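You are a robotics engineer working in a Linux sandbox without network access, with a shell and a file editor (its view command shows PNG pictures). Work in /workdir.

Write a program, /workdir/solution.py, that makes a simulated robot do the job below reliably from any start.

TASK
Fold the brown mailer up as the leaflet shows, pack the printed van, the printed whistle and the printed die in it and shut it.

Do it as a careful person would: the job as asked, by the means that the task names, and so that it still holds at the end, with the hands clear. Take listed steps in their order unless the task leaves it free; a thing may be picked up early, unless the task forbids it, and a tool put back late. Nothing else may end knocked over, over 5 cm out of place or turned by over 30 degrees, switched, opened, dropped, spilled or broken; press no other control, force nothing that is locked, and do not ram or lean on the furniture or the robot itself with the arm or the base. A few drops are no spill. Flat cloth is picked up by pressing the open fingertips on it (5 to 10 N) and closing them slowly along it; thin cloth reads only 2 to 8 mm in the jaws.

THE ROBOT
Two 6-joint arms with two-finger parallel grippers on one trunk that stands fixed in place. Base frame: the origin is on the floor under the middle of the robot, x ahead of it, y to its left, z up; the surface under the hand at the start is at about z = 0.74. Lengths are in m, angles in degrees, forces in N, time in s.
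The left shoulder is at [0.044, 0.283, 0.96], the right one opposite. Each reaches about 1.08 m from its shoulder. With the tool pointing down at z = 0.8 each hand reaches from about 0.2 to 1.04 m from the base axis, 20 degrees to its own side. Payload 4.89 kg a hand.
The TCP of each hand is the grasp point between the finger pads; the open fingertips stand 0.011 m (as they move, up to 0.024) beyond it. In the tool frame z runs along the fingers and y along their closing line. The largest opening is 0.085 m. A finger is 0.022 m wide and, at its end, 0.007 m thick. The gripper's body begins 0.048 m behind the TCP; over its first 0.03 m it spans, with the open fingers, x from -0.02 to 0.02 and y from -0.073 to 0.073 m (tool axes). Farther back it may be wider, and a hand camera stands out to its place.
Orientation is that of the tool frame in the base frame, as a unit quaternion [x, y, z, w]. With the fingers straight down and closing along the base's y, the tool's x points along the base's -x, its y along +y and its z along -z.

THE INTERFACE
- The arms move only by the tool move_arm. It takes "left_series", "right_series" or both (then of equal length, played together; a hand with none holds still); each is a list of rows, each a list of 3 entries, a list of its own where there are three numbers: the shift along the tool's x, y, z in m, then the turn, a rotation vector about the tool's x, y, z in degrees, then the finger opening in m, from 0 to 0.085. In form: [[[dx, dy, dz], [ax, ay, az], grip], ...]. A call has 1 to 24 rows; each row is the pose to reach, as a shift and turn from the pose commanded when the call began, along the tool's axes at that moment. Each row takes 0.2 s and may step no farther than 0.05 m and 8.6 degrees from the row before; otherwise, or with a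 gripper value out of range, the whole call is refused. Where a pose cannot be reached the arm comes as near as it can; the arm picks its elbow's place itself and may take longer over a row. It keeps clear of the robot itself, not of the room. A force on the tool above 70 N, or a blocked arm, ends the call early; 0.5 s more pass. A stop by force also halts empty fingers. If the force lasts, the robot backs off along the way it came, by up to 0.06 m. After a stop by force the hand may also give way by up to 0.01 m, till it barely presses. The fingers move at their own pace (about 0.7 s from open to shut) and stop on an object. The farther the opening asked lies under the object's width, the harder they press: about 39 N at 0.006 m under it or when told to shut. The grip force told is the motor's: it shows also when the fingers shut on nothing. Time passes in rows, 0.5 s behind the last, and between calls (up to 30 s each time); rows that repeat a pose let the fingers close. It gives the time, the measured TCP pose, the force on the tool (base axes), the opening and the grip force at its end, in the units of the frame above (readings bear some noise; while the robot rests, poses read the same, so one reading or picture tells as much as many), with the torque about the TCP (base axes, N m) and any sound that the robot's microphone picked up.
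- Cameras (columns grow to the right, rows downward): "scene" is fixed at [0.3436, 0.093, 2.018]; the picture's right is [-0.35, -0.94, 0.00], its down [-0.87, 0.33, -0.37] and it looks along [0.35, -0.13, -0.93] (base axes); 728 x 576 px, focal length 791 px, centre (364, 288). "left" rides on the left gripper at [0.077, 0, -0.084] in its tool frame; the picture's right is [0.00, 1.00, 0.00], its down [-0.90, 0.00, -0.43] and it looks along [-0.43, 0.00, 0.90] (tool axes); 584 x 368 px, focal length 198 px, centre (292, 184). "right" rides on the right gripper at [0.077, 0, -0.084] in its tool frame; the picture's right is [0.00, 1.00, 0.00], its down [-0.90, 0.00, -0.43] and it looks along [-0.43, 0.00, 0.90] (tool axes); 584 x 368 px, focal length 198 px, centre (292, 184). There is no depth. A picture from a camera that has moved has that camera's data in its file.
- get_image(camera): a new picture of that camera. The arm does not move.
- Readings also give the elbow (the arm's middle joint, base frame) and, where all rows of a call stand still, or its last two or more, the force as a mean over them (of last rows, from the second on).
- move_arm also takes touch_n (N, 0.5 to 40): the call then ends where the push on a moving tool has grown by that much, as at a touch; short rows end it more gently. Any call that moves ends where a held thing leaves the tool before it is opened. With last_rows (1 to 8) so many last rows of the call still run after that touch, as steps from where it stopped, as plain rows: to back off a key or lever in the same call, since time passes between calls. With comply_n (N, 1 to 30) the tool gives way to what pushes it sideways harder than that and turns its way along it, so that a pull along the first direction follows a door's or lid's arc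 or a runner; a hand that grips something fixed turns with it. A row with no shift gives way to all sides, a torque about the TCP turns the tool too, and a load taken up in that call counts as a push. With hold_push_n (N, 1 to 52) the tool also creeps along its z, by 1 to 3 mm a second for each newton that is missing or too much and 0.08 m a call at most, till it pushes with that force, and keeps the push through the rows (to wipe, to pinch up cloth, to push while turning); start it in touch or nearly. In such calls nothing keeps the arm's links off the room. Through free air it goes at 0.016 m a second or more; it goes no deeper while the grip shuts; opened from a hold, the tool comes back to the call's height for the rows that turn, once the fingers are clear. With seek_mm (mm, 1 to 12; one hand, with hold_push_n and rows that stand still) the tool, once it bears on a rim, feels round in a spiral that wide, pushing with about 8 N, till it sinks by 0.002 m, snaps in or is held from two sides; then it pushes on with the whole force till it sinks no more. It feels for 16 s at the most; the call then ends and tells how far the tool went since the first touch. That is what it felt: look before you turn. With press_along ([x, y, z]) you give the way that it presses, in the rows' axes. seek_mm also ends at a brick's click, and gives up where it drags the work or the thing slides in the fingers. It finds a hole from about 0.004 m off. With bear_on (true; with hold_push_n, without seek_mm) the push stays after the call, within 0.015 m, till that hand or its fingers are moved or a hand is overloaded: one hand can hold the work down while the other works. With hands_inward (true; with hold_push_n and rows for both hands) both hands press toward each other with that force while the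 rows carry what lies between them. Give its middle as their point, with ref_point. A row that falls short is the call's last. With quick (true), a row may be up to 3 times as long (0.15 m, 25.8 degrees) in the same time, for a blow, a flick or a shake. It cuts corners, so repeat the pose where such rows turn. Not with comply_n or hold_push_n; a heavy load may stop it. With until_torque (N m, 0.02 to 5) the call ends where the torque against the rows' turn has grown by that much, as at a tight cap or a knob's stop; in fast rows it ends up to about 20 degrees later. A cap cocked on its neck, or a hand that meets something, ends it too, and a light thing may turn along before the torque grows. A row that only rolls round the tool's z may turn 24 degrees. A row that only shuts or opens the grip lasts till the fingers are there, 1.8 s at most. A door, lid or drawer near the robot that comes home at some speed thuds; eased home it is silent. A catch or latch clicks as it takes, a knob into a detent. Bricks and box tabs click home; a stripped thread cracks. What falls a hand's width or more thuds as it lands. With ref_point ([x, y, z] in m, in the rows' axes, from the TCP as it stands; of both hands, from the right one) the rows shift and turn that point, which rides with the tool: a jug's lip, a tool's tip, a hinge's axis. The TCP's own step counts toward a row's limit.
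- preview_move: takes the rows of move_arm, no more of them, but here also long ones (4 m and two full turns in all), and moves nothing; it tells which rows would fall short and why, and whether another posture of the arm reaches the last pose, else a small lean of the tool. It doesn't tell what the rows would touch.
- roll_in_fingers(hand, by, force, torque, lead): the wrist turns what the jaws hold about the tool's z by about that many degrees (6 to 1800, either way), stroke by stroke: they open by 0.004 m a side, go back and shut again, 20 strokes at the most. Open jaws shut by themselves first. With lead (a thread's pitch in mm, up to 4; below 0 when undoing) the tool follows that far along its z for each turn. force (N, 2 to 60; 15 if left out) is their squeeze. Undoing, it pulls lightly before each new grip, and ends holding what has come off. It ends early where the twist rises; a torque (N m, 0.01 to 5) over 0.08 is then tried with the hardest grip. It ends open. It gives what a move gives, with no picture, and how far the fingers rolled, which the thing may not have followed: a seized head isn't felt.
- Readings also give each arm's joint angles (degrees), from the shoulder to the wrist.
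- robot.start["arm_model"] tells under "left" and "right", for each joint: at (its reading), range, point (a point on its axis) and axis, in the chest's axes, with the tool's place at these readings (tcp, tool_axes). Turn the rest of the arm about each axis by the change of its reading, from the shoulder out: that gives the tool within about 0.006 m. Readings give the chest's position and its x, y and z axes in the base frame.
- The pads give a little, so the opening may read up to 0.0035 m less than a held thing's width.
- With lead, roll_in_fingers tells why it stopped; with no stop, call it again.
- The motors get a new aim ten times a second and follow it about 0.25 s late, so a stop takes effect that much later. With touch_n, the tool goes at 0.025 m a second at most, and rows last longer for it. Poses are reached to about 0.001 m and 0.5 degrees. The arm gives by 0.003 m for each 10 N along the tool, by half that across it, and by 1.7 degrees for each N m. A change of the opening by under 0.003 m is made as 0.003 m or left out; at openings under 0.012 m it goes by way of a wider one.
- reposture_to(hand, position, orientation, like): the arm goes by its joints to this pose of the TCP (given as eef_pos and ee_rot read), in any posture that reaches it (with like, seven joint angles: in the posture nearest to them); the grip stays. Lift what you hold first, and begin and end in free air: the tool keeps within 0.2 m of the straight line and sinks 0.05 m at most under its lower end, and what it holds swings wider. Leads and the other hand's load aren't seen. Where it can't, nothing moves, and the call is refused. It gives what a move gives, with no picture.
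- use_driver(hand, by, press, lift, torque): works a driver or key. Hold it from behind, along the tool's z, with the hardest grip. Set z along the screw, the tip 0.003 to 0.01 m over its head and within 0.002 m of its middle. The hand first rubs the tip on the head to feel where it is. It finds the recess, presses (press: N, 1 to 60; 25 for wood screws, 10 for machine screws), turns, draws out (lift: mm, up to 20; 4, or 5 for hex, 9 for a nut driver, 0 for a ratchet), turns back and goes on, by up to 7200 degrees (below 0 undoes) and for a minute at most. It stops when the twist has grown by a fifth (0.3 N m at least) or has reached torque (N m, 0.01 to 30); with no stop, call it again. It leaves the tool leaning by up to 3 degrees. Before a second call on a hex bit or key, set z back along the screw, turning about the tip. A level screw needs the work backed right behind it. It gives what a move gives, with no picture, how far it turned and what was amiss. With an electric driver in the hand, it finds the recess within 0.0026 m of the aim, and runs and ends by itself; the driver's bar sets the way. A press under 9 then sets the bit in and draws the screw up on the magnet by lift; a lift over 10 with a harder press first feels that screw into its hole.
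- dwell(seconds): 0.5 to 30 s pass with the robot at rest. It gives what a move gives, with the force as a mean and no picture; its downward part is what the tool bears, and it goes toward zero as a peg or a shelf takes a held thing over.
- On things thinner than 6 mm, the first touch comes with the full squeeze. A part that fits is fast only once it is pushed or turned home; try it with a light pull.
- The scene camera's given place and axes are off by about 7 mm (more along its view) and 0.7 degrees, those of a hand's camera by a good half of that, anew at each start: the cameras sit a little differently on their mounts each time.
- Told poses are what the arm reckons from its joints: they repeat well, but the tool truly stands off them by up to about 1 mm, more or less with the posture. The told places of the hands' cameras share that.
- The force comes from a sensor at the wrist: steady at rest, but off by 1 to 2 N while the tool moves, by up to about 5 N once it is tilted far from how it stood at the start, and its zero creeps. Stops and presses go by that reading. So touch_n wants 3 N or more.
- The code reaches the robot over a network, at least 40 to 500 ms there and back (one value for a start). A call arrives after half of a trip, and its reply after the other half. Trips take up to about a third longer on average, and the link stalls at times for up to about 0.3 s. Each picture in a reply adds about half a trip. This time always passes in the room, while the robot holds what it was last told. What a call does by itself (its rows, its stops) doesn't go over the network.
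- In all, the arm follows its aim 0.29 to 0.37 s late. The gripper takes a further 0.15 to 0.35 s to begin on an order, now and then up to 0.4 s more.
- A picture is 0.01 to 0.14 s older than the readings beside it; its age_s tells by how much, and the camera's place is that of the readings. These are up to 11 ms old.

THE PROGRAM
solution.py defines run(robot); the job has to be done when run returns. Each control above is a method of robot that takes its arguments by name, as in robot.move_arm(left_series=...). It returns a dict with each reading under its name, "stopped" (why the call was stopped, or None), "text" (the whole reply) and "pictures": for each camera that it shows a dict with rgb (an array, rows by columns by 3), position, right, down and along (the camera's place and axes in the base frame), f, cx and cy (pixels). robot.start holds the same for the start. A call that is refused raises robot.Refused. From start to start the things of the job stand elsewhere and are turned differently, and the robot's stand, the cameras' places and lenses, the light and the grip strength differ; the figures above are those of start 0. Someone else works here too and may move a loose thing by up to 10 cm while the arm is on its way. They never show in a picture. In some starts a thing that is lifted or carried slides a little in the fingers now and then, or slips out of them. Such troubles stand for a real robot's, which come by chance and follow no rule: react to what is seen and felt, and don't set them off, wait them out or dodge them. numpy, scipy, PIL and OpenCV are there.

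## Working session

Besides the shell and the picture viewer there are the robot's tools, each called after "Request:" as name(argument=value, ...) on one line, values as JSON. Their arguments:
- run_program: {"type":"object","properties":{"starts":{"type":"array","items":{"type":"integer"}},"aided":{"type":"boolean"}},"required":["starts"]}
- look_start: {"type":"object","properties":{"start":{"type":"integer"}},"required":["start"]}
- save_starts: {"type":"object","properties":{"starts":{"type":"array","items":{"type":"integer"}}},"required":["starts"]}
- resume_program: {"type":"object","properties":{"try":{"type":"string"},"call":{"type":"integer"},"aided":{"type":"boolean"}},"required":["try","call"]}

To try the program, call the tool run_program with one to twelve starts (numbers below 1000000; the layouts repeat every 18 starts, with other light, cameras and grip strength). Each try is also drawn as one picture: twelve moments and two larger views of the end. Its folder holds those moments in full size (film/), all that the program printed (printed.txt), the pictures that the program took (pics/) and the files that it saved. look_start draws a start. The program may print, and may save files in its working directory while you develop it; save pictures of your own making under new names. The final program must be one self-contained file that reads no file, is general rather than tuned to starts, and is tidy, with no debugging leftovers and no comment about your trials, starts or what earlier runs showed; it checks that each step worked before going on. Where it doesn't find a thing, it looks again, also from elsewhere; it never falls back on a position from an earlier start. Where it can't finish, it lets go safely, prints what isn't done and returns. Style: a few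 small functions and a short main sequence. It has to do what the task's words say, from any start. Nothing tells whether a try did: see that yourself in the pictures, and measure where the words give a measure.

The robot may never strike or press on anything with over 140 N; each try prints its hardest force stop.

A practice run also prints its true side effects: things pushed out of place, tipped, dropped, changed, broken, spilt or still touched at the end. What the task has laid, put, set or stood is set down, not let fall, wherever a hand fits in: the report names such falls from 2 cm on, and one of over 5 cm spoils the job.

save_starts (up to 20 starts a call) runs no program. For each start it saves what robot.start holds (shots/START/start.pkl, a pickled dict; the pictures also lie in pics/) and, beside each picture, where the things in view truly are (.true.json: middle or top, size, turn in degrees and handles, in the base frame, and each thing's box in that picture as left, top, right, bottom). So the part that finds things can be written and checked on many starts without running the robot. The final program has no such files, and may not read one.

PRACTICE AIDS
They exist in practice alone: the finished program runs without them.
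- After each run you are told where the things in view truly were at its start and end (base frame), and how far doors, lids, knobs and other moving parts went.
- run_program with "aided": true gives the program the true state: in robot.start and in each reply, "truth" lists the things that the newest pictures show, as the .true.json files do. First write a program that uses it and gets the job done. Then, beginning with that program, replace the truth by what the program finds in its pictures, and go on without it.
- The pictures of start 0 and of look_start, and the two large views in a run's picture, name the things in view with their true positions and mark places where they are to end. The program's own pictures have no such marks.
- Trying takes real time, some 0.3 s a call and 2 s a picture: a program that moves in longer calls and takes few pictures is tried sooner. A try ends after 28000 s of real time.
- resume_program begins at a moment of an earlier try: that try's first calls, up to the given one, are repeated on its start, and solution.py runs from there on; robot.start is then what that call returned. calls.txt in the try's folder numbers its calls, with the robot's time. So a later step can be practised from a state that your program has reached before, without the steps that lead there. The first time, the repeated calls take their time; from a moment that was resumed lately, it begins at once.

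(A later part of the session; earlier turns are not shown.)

```bash
cd /workdir && cat src/3_handling.py
```

```text
# ---------------------------------------------------------------- looking

STATION_X = 20


def step_back(arms, box):
    """Takes both hands to where their cameras see the mailer and they don't hide it from the scene camera."""
    arms.move({side: [box.seen_from(side).way((190, -90, 170), (10, -10))] for side in HANDS}, rest=1)
    return arms.views("scene", "left", "right")


def find_blank(arms, station):
    """The flat blank's place; the cameras are set right by its outline, seen from two sides."""
    for _ in range(3):
        views = step_back(arms, station)
        box = fit_mailer(views[:1], search_mailer(views[0], {}, range(-180, 180, 5)), {}, calibrate=True)[0]
        box, _, match = fit_mailer(views, box, {}, calibrate=True)
        report(arms, "blank", box, {}, match, views)  #dev
        if match > 0.6:
            return box, views
        station = Place(STATION_X, station.origin[1] - 60)
    raise Failed("the flat mailer was not found")


def calibrate(arms, box, views):
    arms.move({side: [box.seen_from(side).way((150, 100, 100), (0, 0), 150)] for side in HANDS}, rest=1)
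    box, _, match = fit_mailer(views + arms.views("left", "right"), box, {}, calibrate=True)
    report(arms, "calibrated", box, {}, match); log("   errors", {k: v.round(2).tolist() for k, v in arms.errors.items()})  #dev
    if match < 0.6:
        raise Failed("the cameras disagree about the mailer's place")
    return box


def inspect(arms, box, states):
    """The mailer's place and creases, and the views that show them."""
    for shift in ((0, 0), (0, -40), (0, 40)):
        views = step_back(arms, Place(*(box.origin[:2] + shift), box.turn))
        found = recognise(views, box, states)
        if found:
            report(arms, "", *found, 1)  #dev
            return (*found, views)
    raise Failed("the mailer is not to be seen in any shape that it should have")


def look_for(arms, name, station, views):
    """The item's place and grip point, from the views at hand, or else from new ones at several places."""
    for shift in (None, (0, 0), (0, 200), (150, 200), (-150, 200)):
        for view in step_back(arms, Place(*(station.origin[:2] + shift))) if shift else views:
            found = find_item(view, name)
            if found:
                return found
    raise Failed(f"the {name} was not found")


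# ---------------------------------------------------------------- the items

def grip_way(side, item, point, gap, height=0):
    """The fingers either side of the item, as near to the table as their lean allows."""
    return above_table(side, np.r_[point[:2], height + 2.5, -np.clip(point[0] / 4 - 90, 0, 20), -12, item.turn, gap])


def pick(arms, side, name, item, point):
    """Grips the item, looking again on the way down. Returns its middle as seen from the hand, or None."""
    arms.go(side, shifted(arms.aim[side], 70 * Z), grip_way(side, item, point, 52, 230))
    for height in (110, 45, 45, 45):
        arms.go(side, grip_way(side, item, point, 52, height), rest=1)
        found = find_item(arms.views(HANDS[side])[0], name)
        log("   over", name, height, found and (found[0].origin.round(1), round(found[0].turn), round(find_item.last, 1)), truth(arms, name))  #dev
        if not found:
            return None
        moved, turn = np.linalg.norm(found[1] - point), item.turn
        item, point = found
        item = Place(*item.origin[:2], turn + wrap(item.turn - turn, 90 if name == "die" else 180))
        if height < 100 and moved < 8:
            break
    width = ITEMS[name][2][1]
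    arms.go(side, grip_way(side, item, point, 52, 24))
    low = grip_way(side, item, point, 52)
    arms.go(side, low, touch_n=6)
    if arms.aim[side][2] > low[2] + 5:
        return None
    arms.go(side, grip_way(side, item, point, width + 10, arms.aim[side][2] - low[2]))
    arms.go(side, np.r_[arms.aim[side][:6], width - 10], rest=4)
    show(arms, side, "gripped")  #dev
    return item.local(item.origin + item.origin - point) if arms.gap(side) > width - 7 else None


def carry(arms, side, ways):
    """Carries what the hand holds through the ways and sets it down where they end, or where the hand is stopped."""
    grip, width = arms.aim[side][6], arms.gap(side)
    with suppress(Failed):
        arms.go(side, shifted(arms.aim[side], 42 * Z), *[np.r_[way[:6], grip] for way in ways], carrying=True, rest=1)
    show(arms, side, "carried")  #dev
    if arms.gap(side) > width - 7:
        arms.shift(side, -(arms.aim[side][2] + 2) * Z, touch_n=3, carrying=True)
        show(arms, side, "down")  #dev
        arms.go(side, np.r_[shifted(arms.aim[side], 0.5 * Z)[:6], width + 9], rest=3)


def put(arms, name, found, route):
    """Takes the item along route(side, offset), where the offset is from the grip to the item's middle."""
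    side = 1 if found[1][0] > 0 else -1
    offset = pick(arms, side, name, *found)
    if offset is not None:
        carry(arms, side, route(side, offset))
    clear = shifted(arms.aim[side], (100 - arms.aim[side][2]) * np.array([*sin(arms.aim[side][3:5]), 1]))
    arms.go(side, clear, shifted(clear, 130 * Z))


def distance_to(mask):
    return CELL * cv2.distanceTransform(np.uint8(mask == 0), cv2.DIST_L2, 5)


def bare_table(view):
    """The cells of the map round which the view shows nothing but table."""
    light = sample(view.logs[..., 1], view.pixels(MAP))
    light = np.nan_to_num(light - np.nanmedian(light[90:180, 60:240]), nan=-9)
    return distance_to((cv2.morphologyEx(light, cv2.MORPH_GRADIENT, np.ones((3, 3))) > 0.3) | (np.abs(light) > 0.7)) > 60


def free_spot(views, room, near, station):
    """The nearest bare spot, on the same side of the table, that is out of the blank's way."""
    x, y = MAP[..., 0], MAP[..., 1] - station.origin[1]
    handy = (-350 < x) & (x < 400) & (x * np.sign(near[0]) > 100) & (y > 20) & (y < 310)
    spots = MAP[handy & (room > 80) & np.any([bare_table(view) for view in views], axis=0)]
    if not len(spots):
        raise Failed("there is no free spot on the table")
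    return spots[np.linalg.norm(spots - near, axis=1).argmin()]


def clear_way(arms, course, views):
    """Puts one item aside that lies in the blank's way. False if none does."""
    room = distance_to(covered(place.point(corners) for place in course[::3] for corners in panel_corners({})))
    for name in ITEMS:
        found = look_for(arms, name, course[-1], views)
        if room[tuple(cells(found[0].origin)[::-1])] < 40 + ITEMS[name][2][0] / 3:
            spot = free_spot(views, room, found[1], course[-1])
            log("park", name, found[0].origin.round(), spot)  #dev
            put(arms, name, found, lambda side, _: [np.r_[spot[:2], height, arms.aim[side][3:]] for height in (50, 20)])
            return True
    return False


PACKED = {"van": ((22, 16), -14), "whistle": ((-22, 14), -14), "die": ((8, -27), 0)}


def route_into(arms, box, name, side, offset):
    """Low over the table to the mailer's side, over its wall and down inside."""
    spot, lean = PACKED[name]
    grip = np.r_[spot, 0] - offset
    behind = np.clip(box.local(arms.aim[side][:3])[1], -15, 220)
    outside = [(side * 215, behind, 50), (side * 170, -15, 50), (side * 150, -15, 95), (grip[0], -10, 95)]
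    inside = [(grip[0], grip[1] + (z - 24) * sin(lean), z) for z in (70, 24)]
    return [box.way(tip, (0, -12)) for tip in outside] + [box.way(tip, (0, lean)) for tip in inside]


# ---------------------------------------------------------------- bringing the blank to the table's edge

# Where the right hand may press on the blank, on an ear or an outer wall; the left hand presses opposite.
PRESS_SPOTS = np.array([(side * x, y, 0) for side in HANDS for x, y in ((120, 0), (102, 78), (102, -78))])


def course_to(box, station):
    """The places that the blank passes: to the middle of the table, round, and on to the station."""
    via = station.point(min(85, 1.4 * abs(box.turn)) * Y)[:2]
    stops = np.array([(*box.origin[:2], box.turn), (*via, box.turn), (*via, np.clip(box.turn, -60, 60)), (*station.origin[:2], 0)])
    poses = [np.linspace(a, b, int(np.abs((b - a) / (3, 3, 1.3)).max()) + 2)[1:] for a, b in zip(stops, stops[1:])]
    return [box] + [Place(*pose) for pose in np.vstack(poses)]


def slide(arms, course):
    """Wipes the blank along the course with both hands, as far as they stay side by side and over the table."""
    def stretch(spot):
        spans = [place.R @ spot for place in course]
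        return np.argmin([x > 0.5 * abs(y) and place.origin[1] - abs(y) > course[-1].origin[1] - 40
                          for place, (x, y, _) in zip(course, spans)] + [False])

    def ways(places, *heights):
        return {side: [above_table(side, place.way(side * spot + height * Z, spin=-(course[0].turn + course[-1].turn) / 2))
                       for place in places for height in heights] for side in HANDS}

    spot = max(PRESS_SPOTS, key=stretch)
    course = course[:stretch(spot)]
    arms.move(ways(course[:1], 110), rest=1)
    box, _, match = fit_mailer(arms.views("left", "right"), course[0], {})
    report(arms, "hover", box, {}, match)  #dev
    if match > 0.4 and np.linalg.norm(box.point(spot) - course[0].point(spot)) < 12:
        arms.move(ways(course[:1], 25))
        if not arms.move(ways(course[:1], 6), touch_n=8):
            arms.move(ways(course[:1], 3, 0.5, -2, -2))
            show(arms, 1, "pressing"); show(arms, -1, "pressing")  #dev
            arms.move(ways(course, -2), rest=2)
            show(arms, 1, "slid"); show(arms, -1, "slid")  #dev
    arms.move({side: [shifted(arms.aim[side], height * Z) for height in (9, 100)] for side in HANDS})


def bring_to_edge(arms):
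    """Lays the blank with its front wall over the table's edge, with the items out of its way."""
    station = Place(STATION_X, 645)
    for _ in range(16):
        box, views = find_blank(arms, station)
        station = Place(STATION_X, table_edge(views[0]) + 60)
        course = course_to(box, station)
        if clear_way(arms, course, views):
            continue
        if np.abs((box.origin - station.origin) / (12, 5, 1)).max() < 1 and abs(box.turn) < 2:
            return calibrate(arms, box, views)
        slide(arms, course)
    raise Failed("the mailer could not be brought to the table's edge")
```

```bash
cd /workdir && cat src/4_folding.py src/5_main.py src/9_dev.py
```

```text
# ---------------------------------------------------------------- folding

def pushing(point, normal, lean, spin):
    """Where the shut fingertips stand when their foremost edge is on the face through the point."""
    R = tool_axes(lean, spin)
    return point + normal * (1.5 + 11 * abs(normal @ R[:, 0]) + 4.5 * abs(normal @ R[:, 1]))


def wall_way(box, end, x, angle, lean, spin=0):
    """The shut fingers behind the front (end -1) or back (end 1) wall, which stands at the angle."""
    along, normal = end * Y * cos(angle) + Z * sin(angle), end * Y * sin(angle) - Z * cos(angle)
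    fingers = tool_axes(lean, spin)[:, 2]
    overhang = max(0, 12 * (normal @ fingers) / max(0.3, abs(along @ fingers)))
    return box.way(pushing((x, end * 51.5, 1.5) + 45 * along, normal, lean, spin) + overhang * normal, lean, spin)


def feel_table(arms, side, spot):
    """Sets the fingertips just clear of the table."""
    spot = within_reach(side, shifted(spot, 40 * Z))
    arms.go(side, spot, shifted(spot, -28 * Z))
    arms.touch(side, 20)
    arms.go(side, shifted(arms.aim[side], 3 * Z), shifted(arms.aim[side], 0.6 * Z), rest=2)


def press_edge(arms, side, outward, radius, force):
    """Presses the fingers' side on a flap's edge, so that it follows them up.

    Returns the way round the crease at that radius, by angle and by how much nearer to the crease and lower it runs.
    """
    start = arms.press(side, -outward, force, arms.force(side))
    return lambda angle, nearer=0, lower=0: shifted(
        start, ((radius - nearer) * cos(angle) - radius) * outward + ((radius - nearer) * sin(angle) - lower) * Z)


def let_go(arms, side, *ways):
    arms.go(side, shifted(arms.aim[side], 8 * Z), shifted(arms.aim[side], 22 * Z), *ways)


def raise_lid(arms, box):
    """Lifts the lid by the tuck flap's edge, takes it again from lower down and slides down its back."""
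    feel_table(arms, 1, box.way((30, 276, 0), spin=170))
    level = arms.aim[1][2] - 11 * sin(-arms.aim[1][4])
    arc = press_edge(arms, 1, box.R @ Y, 151, 8)
    arms.go(1, *[arc(a, a / 40) for a in (1, 2, 4, 7, *range(10, 35, 3))], rest=1)
    show(arms, 1, "raised", "scene")  #dev
    arms.go(1, arc(28), arc(21, -3), arc(12, -8), arc(3, -8), arc(3, -2), rest=1)
    arms.go(1, *[arc(a, 1, 16) for a in range(10, 91, 4)], box.way((30, 70, 125), spin=170), box.way((30, 45, 105), spin=170))
    show(arms, 1, "up", "scene")  #dev
    arms.go(1, *[box.way((30, y, z), spin=170) for y, z in ((90, 45), (126, 15), (126, level))], step=12, rest=2)
    show(arms, 1, "root", "scene")  #dev


def fold_back_wall(arms, box):
    def behind(angle, lean, spin):
        return wall_way(box, 1, 30, angle, lean, spin)

    arms.move({-1: [box.way((-100, -60, 110), (-20, -40)), *[box.way((15, -28, z), (-20, -52)) for z in (60, 20)]],
               1: [box.way((60, 200, 80), spin=90)]})
    arms.hold(-1, 22)
    show(arms, -1, "hold")  #dev
    raise_lid(arms, box)
    arc = press_edge(arms, 1, box.R @ Y, 59, 10)
    arms.go(1, *[arc(a, min(a / 25, 2), max(0, a - 45) / 3) for a in (2, 4, 7, *range(10, 91, 4))], rest=1)
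    show(arms, 1, "90", "scene")  #dev
    arms.go(1, *[behind(a, (np.interp(a, [90, 120], [0, 10]), 0), 170) for a in np.linspace(100, 168, 16)], rest=2)
    show(arms, 1, "top", "scene")  #dev
    arms.go(1, *[behind(a, (10, np.interp(a, [70, 110, 150], [30, 20, 0])), 165) for a in np.linspace(168, 70, 18)],
            box.way((100, 140, 60), (25, 20), 150), box.way((220, 100, 150), (10, 0), 120))
    let_go(arms, -1, box.way((-60, -60, 120), (-20, -10)))


def fold_front_wall(arms, box):
    def behind(angle):
        return wall_way(box, -1, 25, angle, (20, np.interp(angle, [90, 160], [-45, -30])))

    expect(front=None, **{"front ear": None})  #dev
    arms.move({-1: [box.way(tip, (-26, -8)) for tip in ((-60, 0, 120), (0, 20, 70), (0, 20, 15))],
               1: [box.way((30, -150, z), (20, -45)) for z in (60, -20)]})
    arms.hold(-1, 20)
    show(arms, -1, "hold")  #dev
    arms.go(1, *map(behind, np.linspace(-15, 170, 36)), rest=2)
    show(arms, 1, "top", "scene")  #dev
    arms.go(1, *map(behind, np.linspace(170, 65, 18)), box.way((100, -120, 100), (10, -20)))
    let_go(arms, -1, box.way((0, 0, 70), (-26, -8)), box.way((-100, -20, 130), (-10, -10)))


def hold_floor(arms, box, force=18):
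    """The hand across from box.side stands on the mailer's floor."""
    arms.go(-box.side, *[box.way((-20, -3, z), (-14, -1), -60) for z in (130, 15)])
    arms.hold(-box.side, force)
    show(arms, -box.side, "hold")  #dev


def leave_floor(arms, box):
    let_go(arms, -box.side, box.way((-20, -3, 100), (-14, -1), -60), box.way((-150, -60, 170), (-10, -10)))


def ear_way(box, end, angle):
    """The shut fingers low behind an ear that stands at the angle to its wall."""
    along, normal = np.array([cos(angle), -end * sin(angle), 0]), np.array([sin(angle), end * cos(angle), 0])
    poses = {1: [(40, 15, 90), (40, 10, 90), (35, 0, 90), (25, -12, 70), (20, -25, 30), (12, -28, 0)],
             -1: [(10, -20, 0), (15, -20, 0), (22, -15, 0), (25, -5, 0), (20, 5, 0), (10, 12, 0)]}[end]
    *lean, spin = (np.interp(angle, [-60, 0, 45, 90, 130, 175], values) for values in zip(*poses))
    point = (80, end * 53, 15) + along * np.interp(angle, [20, 60], [39, 34])
    return box.way(pushing(point, normal, lean, spin), lean, spin)


def fold_ears(arms, box):
    side = box.side
    hold_floor(arms, box, 15)
    arms.go(side, box.way((190, -40, 120), (20, -10)))
    for end in (1, -1):
        first, spin = ear_way(box, end, -60), 45 + 45 * end
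        arms.go(side, box.way((170, end * 70, 70), (30, 0), spin), shifted(first, box.R @ (35, end * 10, 30)), first)
        expect(**{("front ear", "back ear")[end > 0]: None}, side=side)  #dev
        arms.go(side, *[ear_way(box, end, a) for a in np.linspace(-50, 172, 24)], rest=2)
        show(arms, side, "top", "scene")  #dev
        arms.go(side, *[ear_way(box, end, a) for a in np.linspace(172, 60, 12)], box.way((140, end * 20, 50), (30, 0), spin))
        expect(**{("front ear", "back ear")[end > 0]: 88}, side=side)  #dev
    arms.go(side, box.way((170, -60, 150), (10, -10)))
    leave_floor(arms, box)


def square_walls(arms, box):
    """Folding the ears pushes the walls outward; this stands them up again."""
    hold_floor(arms, box)
    angles = (50, 60, 70, 80, 90, 90, 90, 70, 50)
    back = [box.way((190, 120, 110), (20, 15)), box.way((60, 125, 50), (15, 28))]
    front = box.way((150, -100, 110), (15, -10))
    arms.go(box.side, *back, *[wall_way(box, 1, 45, a, (15, 28)) for a in angles], *back[::-1])
    arms.go(box.side, front, *[wall_way(box, -1, 45, a, (15, -20)) for a in angles], front)
    leave_floor(arms, box)


def raise_side_flap(arms, box):
    """Lifts the side flap by its edge, then pushes it up from behind till the outer wall stands."""
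    def behind(angle):
        radius = np.interp(angle, [10, 35, 100], [119, 110, 104])
        tip = 92.3 + radius * cos(angle), -10, max(6, radius * sin(angle) - 14)
        return box.way(tip, (np.interp(angle, [10, 60], [15, 25]), 0), 90)

    side = box.side
    expect(outer=None, top=None, inner=None, side=side)  #dev
    feel_table(arms, side, box.way((220, -22, 0), spin=90))
    arc = press_edge(arms, side, box.R @ X, 60, 8)
    arms.go(side, *[arc(a, a / 30) for a in (2, 5, *range(10, 51, 5))], rest=1)
    show(arms, side, "raised", "scene")  #dev
    arms.go(side, arc(40), arc(30, -4), arc(20, -10), box.way((220, -10, 12), (15, 0), 90))
    arms.go(side, *map(behind, range(10, 111, 5)), rest=1)
    arms.go(side, *map(behind, range(100, 49, -10)), box.way((185, -10, 75), (25, 0), 90))
    show(arms, side, "back", "scene")  #dev


def roll_side_wall(arms, box):
    """Folds the wall's top and the inner wall down over the ears and presses the tab home. True if it clicked."""
    def astride(x, z, lean=40, gap=27):
        return box.way((x + gap / 2 * cos(lean), -6, z - gap / 2 * sin(lean)), (lean, 0), 0, gap)

    def upright(z, gap, x=80):
        return box.way((x, -6, z), gap=gap)

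    side, clicks = box.side, arms.clicks
    expect(outer=None, top=None, inner=None, side=side)  #dev
    # The inner fingertip stays close to the top at first, so that the top's crease takes its share of the fold.
    arms.go(side, box.way((185, 0, 70), (30, 0)), astride(160, 62))
    arms.go(side, astride(128, 62), astride(100, 73), astride(78, 75), astride(64, 65), astride(70, 60), astride(70, 51),
            astride(68, 46), astride(66, 30, 12, 22), astride(66, 16, 0, 22), astride(67, 21, 0, 22), step=15, rest=1)
    show(arms, side, "rolled", "scene")  #dev
    # Rising while the fingers close eases the tab over the floor; wiping down then draws it into its slot.
    arms.go(side, upright(24, 14, 79), rest=3)
    arms.go(side, upright(24, 6), rest=4)
    show(arms, side, "pinched", "scene")  #dev
    arms.go(side, upright(8, 6), step=4, rest=2)
    show(arms, side, "wiped", "scene")  #dev
    arms.go(side, upright(8, 12), rest=3)
    arms.go(side, upright(15, 20), upright(72, 20), upright(72, 0, 79.5), rest=3)
    expect(outer=90, top=90, inner=90, side=side)  #dev
    arms.touch(side, 20)
    for _ in range(2):
        arms.shift(side, -10 * Z, step=3, rest=3)
        show(arms, side, "pressed", "scene")  #dev
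        arms.shift(side, 10 * Z, rest=5)
    arms.go(side, upright(85, 0), box.way((170, -30, 130), (20, -10)))
    return arms.clicks > clicks


def fold_side(arms, box):
    hold_floor(arms, box)
    raise_side_flap(arms, box)
    if not any(roll_side_wall(arms, box) for _ in range(3)):
        raise Failed("its tab did not click home")
    leave_floor(arms, box)


# ---------------------------------------------------------------- the lid

def wing_way(box, angle):
    """The shut fingers behind a wing that stands at the angle to the upright lid."""
    along, normal = np.array([cos(angle), -sin(angle), 0]), np.array([sin(angle), cos(angle), 0])
    leans = [(45, 10), (45, 8), (48, 0), (48, -15), (40, -30), (28, -40)]
    lean = [np.interp(angle, [-30, 0, 45, 90, 130, 180], values) for values in zip(*leans)]
    return box.way(pushing((72, 54, 118) + 36 * along, normal, lean, 0), lean)


def fold_wing(arms, box):
    """One hand holds the lid from above while the other folds the wing."""
    def over_lid(y, z, gap):
        return box.way((0, y, z), spin=-90, gap=gap)

    side, first = box.side, wing_way(box, -30)
    expect(lid=None, tuck=None)  #dev
    arms.go(-side, box.way((-100, 0, 235), spin=-45, gap=60), over_lid(66, 235, 60), over_lid(66, 190, 60),
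            over_lid(54, 190, 40), over_lid(54, 146, 30), step=25)
    arms.go(-side, over_lid(54, 146, 0), rest=4)
    show(arms, -side, "pinched")  #dev
    expect(lid=0, wing=None, side=side)  #dev
    arms.go(side, box.way((170, 40, 130), (35, 0)), shifted(first, box.R @ (40, 5, 0)), first)
    arms.go(side, *[wing_way(box, a) for a in np.linspace(-20, 177, 21)], rest=2)
    show(arms, side, "top", "scene")  #dev
    arms.go(side, *[wing_way(box, a) for a in np.linspace(177, 65, 12)], box.way((170, -40, 150), (20, -10)))
    arms.go(-side, over_lid(54, 146, 30), over_lid(54, 235, 30), box.way((-170, -30, 235), (-10, -10)))


def lid_corner(lid):
    """Where the tuck flap joins the lid, when that is folded by the angle."""
    return np.array([0, 51.5 - 99.6 * sin(lid), 59.5 + 99.6 * cos(lid)])


def tuck_point(lid, tuck, distance):
    return lid_corner(lid) + distance * np.array([0, -sin(lid + tuck), cos(lid + tuck)])


def hold_wall(arms, box):
    """The left hand stands on the left wall."""
    arms.go(-1, *[box.way((-81, 5, z), (-32, 0)) for z in (130, 75)])
    arms.hold(-1, 20)
    show(arms, -1, "hold")  #dev


def fold_tuck(arms, box):
    def on_tuck(lid, tuck, distance=12, gap=0):
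        return box.way(tuck_point(lid, tuck, distance), (0, -lid - tuck), 90, gap)

    hold_wall(arms, box)
    expect(lid=None, tuck=None, wing=None)  #dev
    arms.go(1, box.way((100, 0, 235), spin=45, gap=50), box.way((0, 54, 235), spin=90, gap=50), on_tuck(0, 0, 30, 50),
            on_tuck(0, 0, gap=20), step=25)
    arms.go(1, on_tuck(0, 0), rest=4)
    show(arms, 1, "pinched")  #dev
    arms.go(1, *[on_tuck(-0.3 * a, a) for a in range(10, 121, 10)], rest=2)
    arms.go(1, *[on_tuck(5 - 0.3 * a, a) for a in range(110, 59, -10)], on_tuck(-13, 60, gap=30), on_tuck(-13, 60, 75, 30),
            box.way((170, -30, 235), (10, -10), 30))
    let_go(arms, -1)


def shut_lid(arms, box):
    """Brings the lid down, bending the tuck flap in between two fingertips, and presses it home."""
    def behind_lid(lid):
        return box.way(lid_corner(lid) + (0, -20, 4), (0, 25), 90, 50)

    def over_corner(lid, tuck, on_tuck=28):
        a = lid_corner(lid) + 28 * np.array([0, sin(lid), -cos(lid)]) + 1.5 * np.array([0, cos(lid), sin(lid)])
        b = tuck_point(lid, tuck, on_tuck) + 1.5 * np.array([0, cos(lid + tuck), sin(lid + tuck)])
        return box.way((a + b) / 2, (0, np.degrees(np.arctan2(a[2] - b[2], a[1] - b[1])) * -1), 90, np.linalg.norm(a - b))

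    hold_wall(arms, box)
    expect(lid=None, tuck=None, wing=None)  #dev
    arms.go(1, box.way((120, -20, 240), (0, -10), 60, 50), box.way((0, 20, 240), (0, -20), 90, 50),
            box.way((0, 85, 200), (0, 15), 90, 50), *map(behind_lid, (-28, -15, 0, 15)), over_corner(35, 68), rest=2)
    arms.go(1, over_corner(45, 80), over_corner(50, 105), over_corner(53, 125), step=15, rest=3)
    show(arms, 1, "53", "scene")  #dev
    arms.go(1, over_corner(60, 125), over_corner(66, 123), over_corner(72, 118, 24), step=15, rest=2)
    show(arms, 1, "72", "scene")  #dev
    arms.go(1, box.way((0, -20, 120), (0, -10), 90, 45), box.way((0, -30, 120), spin=90), rest=3)
    arms.go(1, box.way((0, -34, 75), spin=90), step=10)
    arms.go(1, box.way((0, -36, 58), spin=90), step=4, rest=3)
    show(arms, 1, "home", "scene")  #dev
    arms.go(1, box.way((0, -36, 110), spin=90), box.way((150, -60, 170), (10, -10)))
    let_go(arms, -1)


# ---------------------------------------------------------------- the job

def each_side(name, angle):
    return {(name, side): angle for side in HANDS}


def side_wall(side):
    return {("outer", side): 90, ("top", side): 90, ("inner", side): 90, "front": 88, "back": 88}


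# Each step of the leaflet: its name, what does it, on which side, and the angles at which it leaves the creases.
FOLDING = [
    ("raising the back wall", fold_back_wall, 1, {"back": 84, "lid": -4, "tuck": 0, **each_side("back ear", -30)}),
    ("raising the front wall", fold_front_wall, 1, {"front": 82, **each_side("front ear", -30)}),
    ("folding the right ears", fold_ears, 1, {("back ear", 1): 88, ("front ear", 1): 88, "front": 74, "back": 74}),
    ("folding the left ears", fold_ears, -1, {("back ear", -1): 88, ("front ear", -1): 88, "front": 74, "back": 74}),
    ("squaring the walls", square_walls, 1, {"front": 82, "back": 83}),
    ("rolling the right wall over", fold_side, 1, side_wall(1)),
    ("rolling the left wall over", fold_side, -1, side_wall(-1)),
]
SHUTTING = [
    ("folding the right wing", fold_wing, 1, {("wing", 1): 91, "lid": 0}),
    ("folding the left wing", fold_wing, -1, {("wing", -1): 91, "lid": 0}),
    ("folding the tuck flap", fold_tuck, 1, {"tuck": 59, "lid": -7}),
    ("shutting the lid", shut_lid, 1, {"tuck": 89, "lid": 90}),
]


def work_through(arms, box, folds, steps):
    """Does each step, and again until the pictures show its creases as they should be."""
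    for name, step, side, result in steps:
        before, folds = folds, {**folds, **result}
        halfway = {crease: (before.get(crease, 0) + angle) / 2 for crease, angle in folds.items()}
        for _ in range(3):
            log("==", name); expect(box=box, folds=before)  #dev
            try:
                step(arms, box.seen_from(side))
            except Failed as trouble:
                log("TROUBLE", arms.n, trouble)  #dev
                print(f"Trouble in {name}: {trouble}")
                arms.withdraw()
            expect(box=box, folds=folds)  #dev
            box, seen, _ = inspect(arms, box, [folds, halfway, before])
            if all(abs(seen.get(crease, 0) - angle) < 20 for crease, angle in result.items()):
                break
        else:
            raise Failed(f"{name} did not work")
    return box, folds


def pack(arms, box, folds):
    """Puts the items in one by one, until the pictures show them all inside."""
    for _ in range(9):
        box, _, views = inspect(arms, box, [folds])
        name = next((name for name in ITEMS if not lies_inside(views, box, name)), None)
        if name is None:
            return box
        put(arms, name, look_for(arms, name, box, views), lambda side, offset: route_into(arms, box, name, side, offset))
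    raise Failed(f"the {name} could not be packed")


def run(robot):
    arms = Arms(robot)
    to_do = ["folding the mailer up", "packing it", "shutting it"]
    try:
        box, folds = work_through(arms, bring_to_edge(arms), {}, FOLDING)
        to_do.pop(0)
        box = pack(arms, box, folds)
        to_do.pop(0)
        work_through(arms, box, folds, SHUTTING)
        log("DONE")  #dev
    except Failed as trouble:
        log("FAILED", arms.n, trouble); arms.views("scene", "left", "right")  #dev
        arms.withdraw()
        print(f"Not done: {', '.join(to_do)} ({trouble}).")

np.set_printoptions(suppress=True, linewidth=220)
def log(*a):
    with open("log.txt", "a") as f: print(*a, file=f)
def text(arms):
    with open("texts.txt", "a") as f: print(arms.n, arms.reply["text"], file=f)
    if "heard" in arms.reply["text"]: log("   ", arms.n, [l for l in arms.reply["text"].split("\n") if "heard" in l])
def note(arms, r):
    for t in r.get("truth", []) or []: arms.T[t["name"].replace("brown mailer ", "")] = dict(t, n=arms.n)
def _views(self, *cameras):
    out = []
    for c in cameras:
        r = self.robot.get_image(camera=c); self.n += 1; note(self, r); out.append(View(c, r["pictures"][c], self.errors[c]))
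    return out
Arms.views = _views
def truth(arms, name):
    m = arms.T.get("printed " + name); return m and f"true {-m['centre'][1] * 1000:.0f} {m['centre'][0] * 1000:.0f} {m['centre'][2] * 1000 - 740:.0f} {wrap(m['yaw'], 180):.0f} tilt {m['tilt']}"
def state(arms, n):
    m = arms.T.get("brown mailer")
    if not m: return ""
    return " ".join("".join(w[0] for w in k.split()) + f"={t['now']:.0f}" + ("" if t["n"] > n else "?") for k, t in sorted(arms.T.items()) if "now" in t and abs(t["now"]) > 0.5) + \
        f" | {-m['centre'][1] * 1000:.0f} {m['centre'][0] * 1000:.0f} {wrap(m['yaw'] + 90):.0f} tilt {m['tilt']}" + ("" if m["n"] > n else "?")
def short(k): return k[0] if isinstance(k, str) else "rl"[k[1] < 0] + "".join(w[0] for w in k[0].split())
def report(arms, tag, box, folds, match, views=()):
    log(f"[{arms.n}] t={arms.reply['clock']} SEEN {box.origin[:2].round(1)} {box.turn:.1f} m={match:.2f}", " ".join(f"{short(k)}={v:.0f}" for k, v in folds.items()))
    if arms.T: log("     true", state(arms, arms.n - 3))
def show(arms, side, tag, *cams):
    m = arms.measured(side, arms.aim[side][6])
    log(f"[{arms.n}] {tag} {HANDS[side][0]} {np.round(m[:5])} e={np.round(m[:3] - arms.aim[side][:3], 1)} F={np.round(arms.force(side))} w={arms.gap(side):.1f}", (arms.reply["stopped"] or "")[:40])
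    if cams and arms.T and PEEK:
        n = arms.n; arms.views(*cams); log("     ", state(arms, n))
PEEK = True
STATE = {}
def expect(box=None, folds=None, side=0, **k):
    if box: STATE.clear(); STATE.update(folds, box=box)
    for name, v in k.items():
        for key in ([name] if name in PANELS else [(name, s) for s in HANDS if side in (0, s)]): STATE[key] = v
```

```bash
cd /workdir && ls dev runs | head -150; cat mk.sh last.sh dev/f4.py dev/f5.py dev/sum.py dev/tx.py
```

```text
dev:
aid.py
core.py
dry.py
dry2.py
e1.py
e2.py
e3.py
e4.py
e5.py
e6.py
e7.py
e8.py
e9.py
f1.py
f2.py
f3.py
f4.py
f5.py
hyp.py
kin.py
lib.py
model.py
mont.py
r1.py
r2.py
rect.py
slot.py
steps.py
sum.py
t1.py
t2.py
t3.py
t4.py
t5.py
tx.py
vision.py
vt.py

runs:
002_start11
003_start11
004_start11
005_start11
006_start11
007_start11
008_start11
009_start11
010_start11
011_start11
012_start11
013_start11
014_start11
015_start11
016_start11
017_start11
018_start11
019_start11
020_start11
021_start11
022_start11
023_start11
024_start11
025_start11
026_start11
027_start11
028_start11
029_start11
030_start7
031_start7
032_start7
033_start7
034_start7
035_start7
036_start7
037_start7
038_start7
039_start7
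040_start7
041_start7
042_start7
043_start7
044_start7
045_start7
046_start7
047_start7
048_start108
048_start110
048_start113
048_start117
#!/bin/sh
# ./mk.sh [extra file] : development build;  ./mk.sh final : the stripped program
if [ "$1" = final ]; then cat src/[1-5]*.py | grep -v '#dev' > solution.py
else cat src/[1-5]*.py src/9_dev.py ${1:+dev/$1.py} | grep -v "${SKIP:-#dev2}" > solution.py; fi
#!/bin/sh
d=$(ls -d runs/* | tail -1); echo $d; [ "$d" = "$(cat /tmp/lastrun 2>/dev/null)" ] && { echo "(no new run)"; exit; }; echo $d > /tmp/lastrun; cut -c1-${1:-240} $d/log.txt; tail -5 $d/printed.txt
def st(arms, side, tag, look=True):
    m = arms.measured(side, arms.aim[side][6]); F = arms.force(side); w = arms.gap(side); g = arms.read(side, "gripper_force"); n = arms.n; why = (arms.reply["stopped"] or "")[:30]; k = HANDS[side]
    if look: arms.views("scene")
    log(tag, np.round(BOX.seen_from(side).local(m[:3]), 1), F.round(), f"w={w:.1f} g={g}", [f"{arms.T[q]['now']:.0f}" + "?" * (arms.T[q]["n"] <= n) for q in (k + " outer wall", k + " wall top", k + " inner wall", k + " back ear", k + " front ear", "back wall", "front wall") if q in arms.T], why)
BOX = Place(22, 699.8, 1.3)
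def run(robot):
    arms = Arms(robot); side = 1; box = BOX
    def astride(x, z, lean, gap):
        return box.way((x + gap / 2 * cos(lean), 0, z - gap / 2 * sin(lean)), (lean, 0), 0, gap)
    try:
        arms.shift(side, 90 * X + 20 * Z)
        arms.go(side, *[astride(*p, 40, 27) for p in ((160, 62), (128, 62), (100, 73), (78, 75), (64, 65), (70, 60), (70, 51), (68, 46))], step=15)
        arms.go(side, astride(66, 30, 12, 22), astride(66, 16, 0, 22), astride(67, 21, 0, 22), step=15, rest=1)
        arms.go(side, box.way((79, 0, 24), gap=14), rest=3); st(arms, side, "14")
        arms.go(side, box.way((80, 0, 24), gap=6), rest=4); st(arms, side, "6")
        for z in (20, 16, 12, 8):
            arms.go(side, box.way((80, 0, z), gap=6), rest=2); st(arms, side, z)
        arms.go(side, box.way((80, 0, 8), gap=12), rest=3); st(arms, side, "12")
        arms.go(side, box.way((80, 0, 15), gap=20), box.way((80, 0, 72), gap=20), box.way((79.5, 0, 72)), rest=3); st(arms, side, "above")
        arms.touch(side, 20); st(arms, side, "touch")
        arms.shift(side, -10 * Z, step=3, rest=3); st(arms, side, "pressed")
        arms.go(side, box.way((80, 0, 80))); st(arms, side, "free")
    except Failed as e:
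        log("FAILED", e); st(arms, side, "failed")
def run(robot):
    arms = Arms(robot); box = Place(22, 699.8, 1.3); folds = {}
    for s in FOLDING[:6]: folds.update(s[3])
    try:
        arms.shift(1, 90 * X + 20 * Z)
        log(roll_side_wall(arms, box)); leave_floor(arms, box)
        box, folds = work_through(arms, box, folds, FOLDING[6:])
        for name in ITEMS:
            pack(arms, box, name)
        box, folds = work_through(arms, box, folds, SHUTTING)
    except Failed as trouble:
        log("FAILED", arms.n, trouble); arms.views("scene", "left", "right")
"""sum.py first_run [last]: the unusual lines of each run's log"""
import sys, glob, re
lo = int(sys.argv[1]); hi = int(sys.argv[2]) if len(sys.argv) > 2 else 9999
for d in sorted(glob.glob("/workdir/runs/*")):
    n = int(d.split("/")[-1].split("_")[0])
    if not lo <= n <= hi: continue
    try: L = open(d + "/log.txt").read().split("\n")
    except OSError: print(d.split("/")[-1], "no log:", open(d + "/printed.txt").read()[-300:]); continue
    steps = [l[3:] for l in L if l.startswith("== ")]; again = [s for k, s in enumerate(steps) if k and s == steps[k - 1]]
    fits = [eval(l.split("fits")[1].replace("np.float64", "")) for l in L if l.startswith("   fits")]
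    print(d.split("/")[-1], "DONE" if "DONE" in L else "NOT DONE", "slides", sum(" slid r" in l for l in L), "parks", sum(l.startswith("park") for l in L), "grips", sum("gripped" in l for l in L),
          "rolls", sum(" rolled " in l for l in L), "clicks", sum("click" in l and "heard" in l for l in L), "again", again, "min fit", min([max(f) for f in fits] + [9]))
    for l in L:
        if re.search("TROUBLE|FAILED|thud|crack", l): print("    ", l[:200])
    print("    ", [l for l in L if l.startswith("     true")][-1:][0][9:170] if any(l.startswith("     true") for l in L) else [l for l in L if "SEEN" in l][-1][:200], open(d + "/printed.txt").read()[-300:].strip())
"""tx.py run first last [hand] : compact table of the replies"""
import sys, re, glob, numpy as np
from scipy.spatial.transform import Rotation as Rot
t = open(glob.glob(f"/workdir/runs/{sys.argv[1]}*/texts.txt")[0]).read(); np.set_printoptions(suppress=True, precision=1, linewidth=200)
for blk in re.split(r"\n(?=\d+ )", t):
    n = int(blk.split()[0])
    if not int(sys.argv[2]) <= n <= int(sys.argv[3]): continue
    g = lambda k: np.array(eval(re.search(k + r": (.*)", blk).group(1))); out = f"{n} t={g('clock')}"
    for h in sys.argv[4:] or ("left", "right"):
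        R = Rot.from_quat(g(h + "_ee_rot")).as_matrix(); w = g(h + "_grip_width") * 1000; p = g(h + "_eef_pos") * 1000 + R[:, 2] * (57.15 * np.sqrt(1 - (w / 114.3 - 0.106) ** 2) - 32.6); f = g(h + "_wrist_force")
        out += f" | {h[0]} {np.array([-p[1], p[0], p[2] - 740])} F{np.array([-f[1], f[0], f[2]])} w{w:.0f}"
    print(out, *[l[:70] for l in blk.split("\n") if "stopped" in l or "heard" in l])
```

```bash
cd /workdir && ls runs/048_start108 runs/048_start108/film; cat runs/048_start108/log.txt | cut -c1-220 | tail -80
```

```text
runs/048_start108:
calls.txt
film
film.png
log.txt
pics
printed.txt
solution.py
texts.txt

runs/048_start108/film:
00_0s.png
01_46s.png
02_86s.png
03_133s.png
04_190s.png
05_251s.png
06_342s.png
07_406s.png
08_450s.png
09_477s.png
10_549s.png
11_603s.png
[99] t=164.0 SEEN [ 14.7 643.8] 0.3 m=1.00 
     true lwt=1 tf=1? | 15 645 0 tilt 0
== raising the back wall
[104] hold l [ 30. 616.  12. -20. -53.] e=[-0.  -0.4  9.3] F=[-0.  2. 21.] w=0.0 
[111] raised r [ 44. 891.  89.  -0. -11.] e=[0.7 2.9 2.9] F=[-1.  8.  3.] w=0.0 
      bw=4 lwt=1? l=27 tf=9 | 15 645 0 tilt 0
[114] up r [ 45. 690. 104.   0.  -0.] e=[ 0.4  1.1 -0.5] F=[-1.  1.  2.] w=0.0 
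      bw=6 lwt=1? l=121 tf=3 | 16 644 0 tilt 0
[116] root r [ 44. 771.  -1.   0.  -0.] e=[-0.   0.6 -0.7] F=[-1.  1.  1.] w=0.0 
      bw=2 lwt=1? l=109 tf=1 | 16 644 0 tilt 0
[123] 90 r [ 45. 705.  42.   0.  -0.] e=[0.1 2.8 0.4] F=[0. 4. 3.] w=0.0 
      bw=95 lwt=1? l=60 tf=1 | 16 644 0 tilt 0
[125] top r [ 45. 658.  21.  10.  -1.] e=[0.2 5.8 5.6] F=[-0. 11. 12.] w=0.0 
      bw=159 lwt=1? l=-30 rbe=-71 tf=-1 | 16 644 0 tilt 0
   fits [np.float64(0.79), np.float64(0.58), np.float64(0.51)]
[133] t=235.2 SEEN [ 15.2 643.4] -0.2 m=1.00 b=81 l=-2 t=0 rbe=-37 lbe=-36
     true bw=159? l=-30? rbe=-35 tf=-1? | 16 644 0 tilt 0
== raising the front wall
[138] hold l [ 16. 664.   5. -27.  -8.] e=[ 0.2 -0.   9.1] F=[-0. -4. 20.] w=0.0 
[140] top r [ 40. 633.  22.  20. -30.] e=[ 0.2 -1.9  6.4] F=[ 0. -7. 13.] w=0.0 
      bw=81 fw=155 lbe=-35 lfe=-57 l=-1 rbe=-35 rfe=-57 tf=-1? | 16 646 0 tilt 0
   fits [np.float64(0.89), np.float64(0.72), np.float64(0.67)]
[147] t=265.4 SEEN [ 14.9 645.2] 0.3 m=1.00 b=82 l=-2 t=0 rbe=-36 lbe=-35 f=85 rfe=-28 lfe=-28
     true bw=81? fw=155? lbe=-35 lfe=-28 l=-1? rbe=-35? rfe=-28 tf=-1? | 15 645 0 tilt 0
== folding the right ears
[152] hold l [ -5. 642.   5. -14.  -1.] e=[0.  0.3 6.8] F=[-1. -4. 15.] w=0.0 
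[156] top r [ 64. 682.  15.  13. -28.] e=[ 1.3 -0.6  0. ] F=[-0. -0.  0.] w=0.0 
      bw=79 fw=83 lbe=-35 lfe=-28 l=-1 rbe=167 rfe=-28 tf=-1? | 16 645 0 tilt 0
[162] top r [ 64. 609.  15.  11.  11.] e=[ 0.6 -0.8  0.2] F=[-1.  1.  0.] w=0.0 
      bw=79 fw=73 lbe=-34 lfe=-28 l=-1 rbe=90 rfe=168 tf=-1? | 16 646 0 tilt 0
   fits [np.float64(0.88), np.float64(0.87), np.float64(0.82)]
[170] t=324.3 SEEN [ 14.9 646. ] 0.2 m=1.00 b=80 l=-2 t=-1 rbe=94 lbe=-35 f=75 rfe=91 lfe=-28
     true bw=79? fw=73? lbe=-34? lfe=-28 l=-1? rbe=90 rfe=93 tf=-1? | 15 645 0 tilt 0
== folding the left ears
[175] hold r [ 36. 643.   4.  14.  -1.] e=[-0.2  0.2  6.5] F=[ 1. -4. 15.] w=0.0 
[179] top l [-33. 682.  15. -13. -28.] e=[ 0.1 -0.4  0.3] F=[-0.  0.  1.] w=0.0 
      bw=66 fw=73 lbe=162 lfe=-28 l=-1 rbe=90 rfe=93 tf=-1? | 15 646 0 tilt 0
[185] top l [-33. 609.  15. -11.  12.] e=[-0.1 -1.  -0. ] F=[-0.  0.  0.] w=0.0 
      bw=66 fw=74 lbe=87 lfe=168 l=-1 rbe=90 rfe=93 tf=-1? | 15 646 0 tilt 0
   fits [np.float64(0.85), np.float64(0.85), np.float64(0.79)]
[193] t=380.5 SEEN [ 15. 646.] 0.3 m=1.00 b=67 l=-3 t=0 rbe=94 lbe=90 f=76 rfe=89 lfe=88
     true bw=66? fw=74? lbe=87 lfe=93 l=-1? rbe=90? rfe=93 tf=-1? | 15 646 0 tilt 0
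== squaring the walls
[198] hold l [ -4. 642.   5. -14.  -1.] e=[0.3 0.1 7.4] F=[-1. -4. 18.] w=0.0 
   fits [np.float64(0.9), np.float64(0.9), np.float64(0.9)]
[206] t=411.3 SEEN [ 15.  646.2] 0.3 m=1.00 b=81 l=-8 t=-0 rbe=94 lbe=91 f=86 rfe=89 lfe=88
     true bw=66? fw=74? lbe=87 lfe=93 l=-1? rbe=90? rfe=93 tf=-1? | 15 646 0 tilt 0
== rolling the right wall over
[211] hold l [ -5. 644.   5. -14.  -1.] e=[0.3 0.2 7.9] F=[-1. -5. 18.] w=0.0 
[220] raised r [207. 625.  47.  -0.  -0.] e=[2.1 0.3 2.4] F=[ 6. -2.  5.] w=0.0 
      bw=80 fw=83 lbe=87 lfe=93 l=-6 rbe=90 rfe=93 riw=42 rwt=13 tf=-1? | 15 647 0 tilt 0
[224] back r [200. 637.  75.  25.   0.] e=[-0.   0.1 -0.1] F=[-0.  0. -0.] w=0.0 
      bw=80 fw=83 lbe=87 lfe=93 l=-6 rbe=90 rfe=93 riw=19 row=44 rwt=3 tf=-1? | 15 647 0 tilt 0
[227] rolled r [ 93. 641.  21.   0.   0.] e=[-0.5  0.2 -0.3] F=[-2. -0. -1.] w=23.6 
      bw=80 fw=82 lbe=87 lfe=93 l=-6? rbe=89 rfe=90 riw=97 row=89 rwt=68 tf=-1? | 15 647 0 tilt 0
[230] pinched r [ 95. 641.  23.   0.  -0.] e=[ 0.1  0.2 -0.7] F=[ 0.  2. -0.] w=9.2 
      bw=80 fw=82 lbe=87 lfe=93 l=-6? rbe=90 rfe=90 riw=112 row=90 rwt=68 tf=-1? | 15 647 0 tilt 0
[232] wiped r [ 95. 641.  23.   0.  -0.] e=[ 0.   0.4 15.1] F=[ 4. -7. 32.] w=9.2 
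      bw=81 fw=82 lbe=87 lfe=93 l=-6? rbe=90 rfe=90 riw=112 row=90 rwt=69 tf=-1? | 15 647 0 tilt 0
[238] pressed r [ 93. 640.  62.   0.   0.] e=[-1.  -0.1  9.2] F=[-0. -6. 19.] w=0.0 
      bw=81 fw=82 lbe=87 lfe=93 l=-6? rbe=91 rfe=89 riw=76 row=49 rwt=43 tf=-1? | 15 647 0 tilt 0
[241] pressed r [ 93. 640.  61.   0.   0.] e=[-1.   0.   8.7] F=[-0. -6. 19.] w=0.0 
      bw=82 fw=82 lbe=87 lfe=93 l=-6? rbe=92 rfe=90 riw=76 row=49 rwt=43 tf=-1? | 15 647 0 tilt 0
TROUBLE 247 stopped in row 20 (left hand): the force on the tool passed its limit at 70 N (the readings are from after the stop); the commanded pose is now the measured one
   fits [np.float64(0.6), np.float64(0.88), np.float64(0.69)]
[253] t=504.3 SEEN [ 11.8 651.8] 0.1 m=1.00 b=82 l=-7 t=-0 rbe=89 lbe=90 f=84 rfe=89 lfe=89 ro=50 rt=49 ri=61
     true bw=82? fw=82? lbe=87 lfe=92 l=-6? rbe=92? rfe=88 riw=70 row=50 rwt=41 tf=-1? | 12 651 0 tilt 0
== rolling the right wall over
[257] hold l [ -7. 650.   5. -14.  -1.] e=[0.1 0.2 7.6] F=[-1. -5. 18.] w=0.0 
TROUBLE 270 the right hand found nothing to press on
   fits [np.float64(0.72), np.float64(0.88), np.float64(0.69)]
[276] t=548.4 SEEN [ 10.4 655.2] -0.4 m=1.00 b=81 l=-7 t=-0 rbe=88 lbe=90 f=84 rfe=89 lfe=89 ro=50 rt=47 ri=64
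     true bw=82? fw=82? lbe=87 lfe=92 l=-6? rbe=92? rfe=88 riw=70 row=50 rwt=41 tf=-1? | 10 655 0 tilt 0
== rolling the right wall over
[281] hold l [-10. 652.   5. -14.  -1.] e=[0.1 0.  8. ] F=[-1. -4. 18.] w=0.0 
TROUBLE 294 the right hand found nothing to press on
   fits [np.float64(0.58), np.float64(0.88), np.float64(0.69)]
[300] t=594.0 SEEN [  9.3 658.3] -0.8 m=1.00 b=81 l=-6 t=-0 rbe=88 lbe=90 f=84 rfe=88 lfe=89 ro=49 rt=47 ri=63
     true bw=82? fw=82? lbe=87? lfe=92 l=-6? rbe=86 rfe=88 riw=69 row=50 rwt=41 tf=-1? | 9 658 -1 tilt 0
FAILED 300 rolling the right wall over did not work
```

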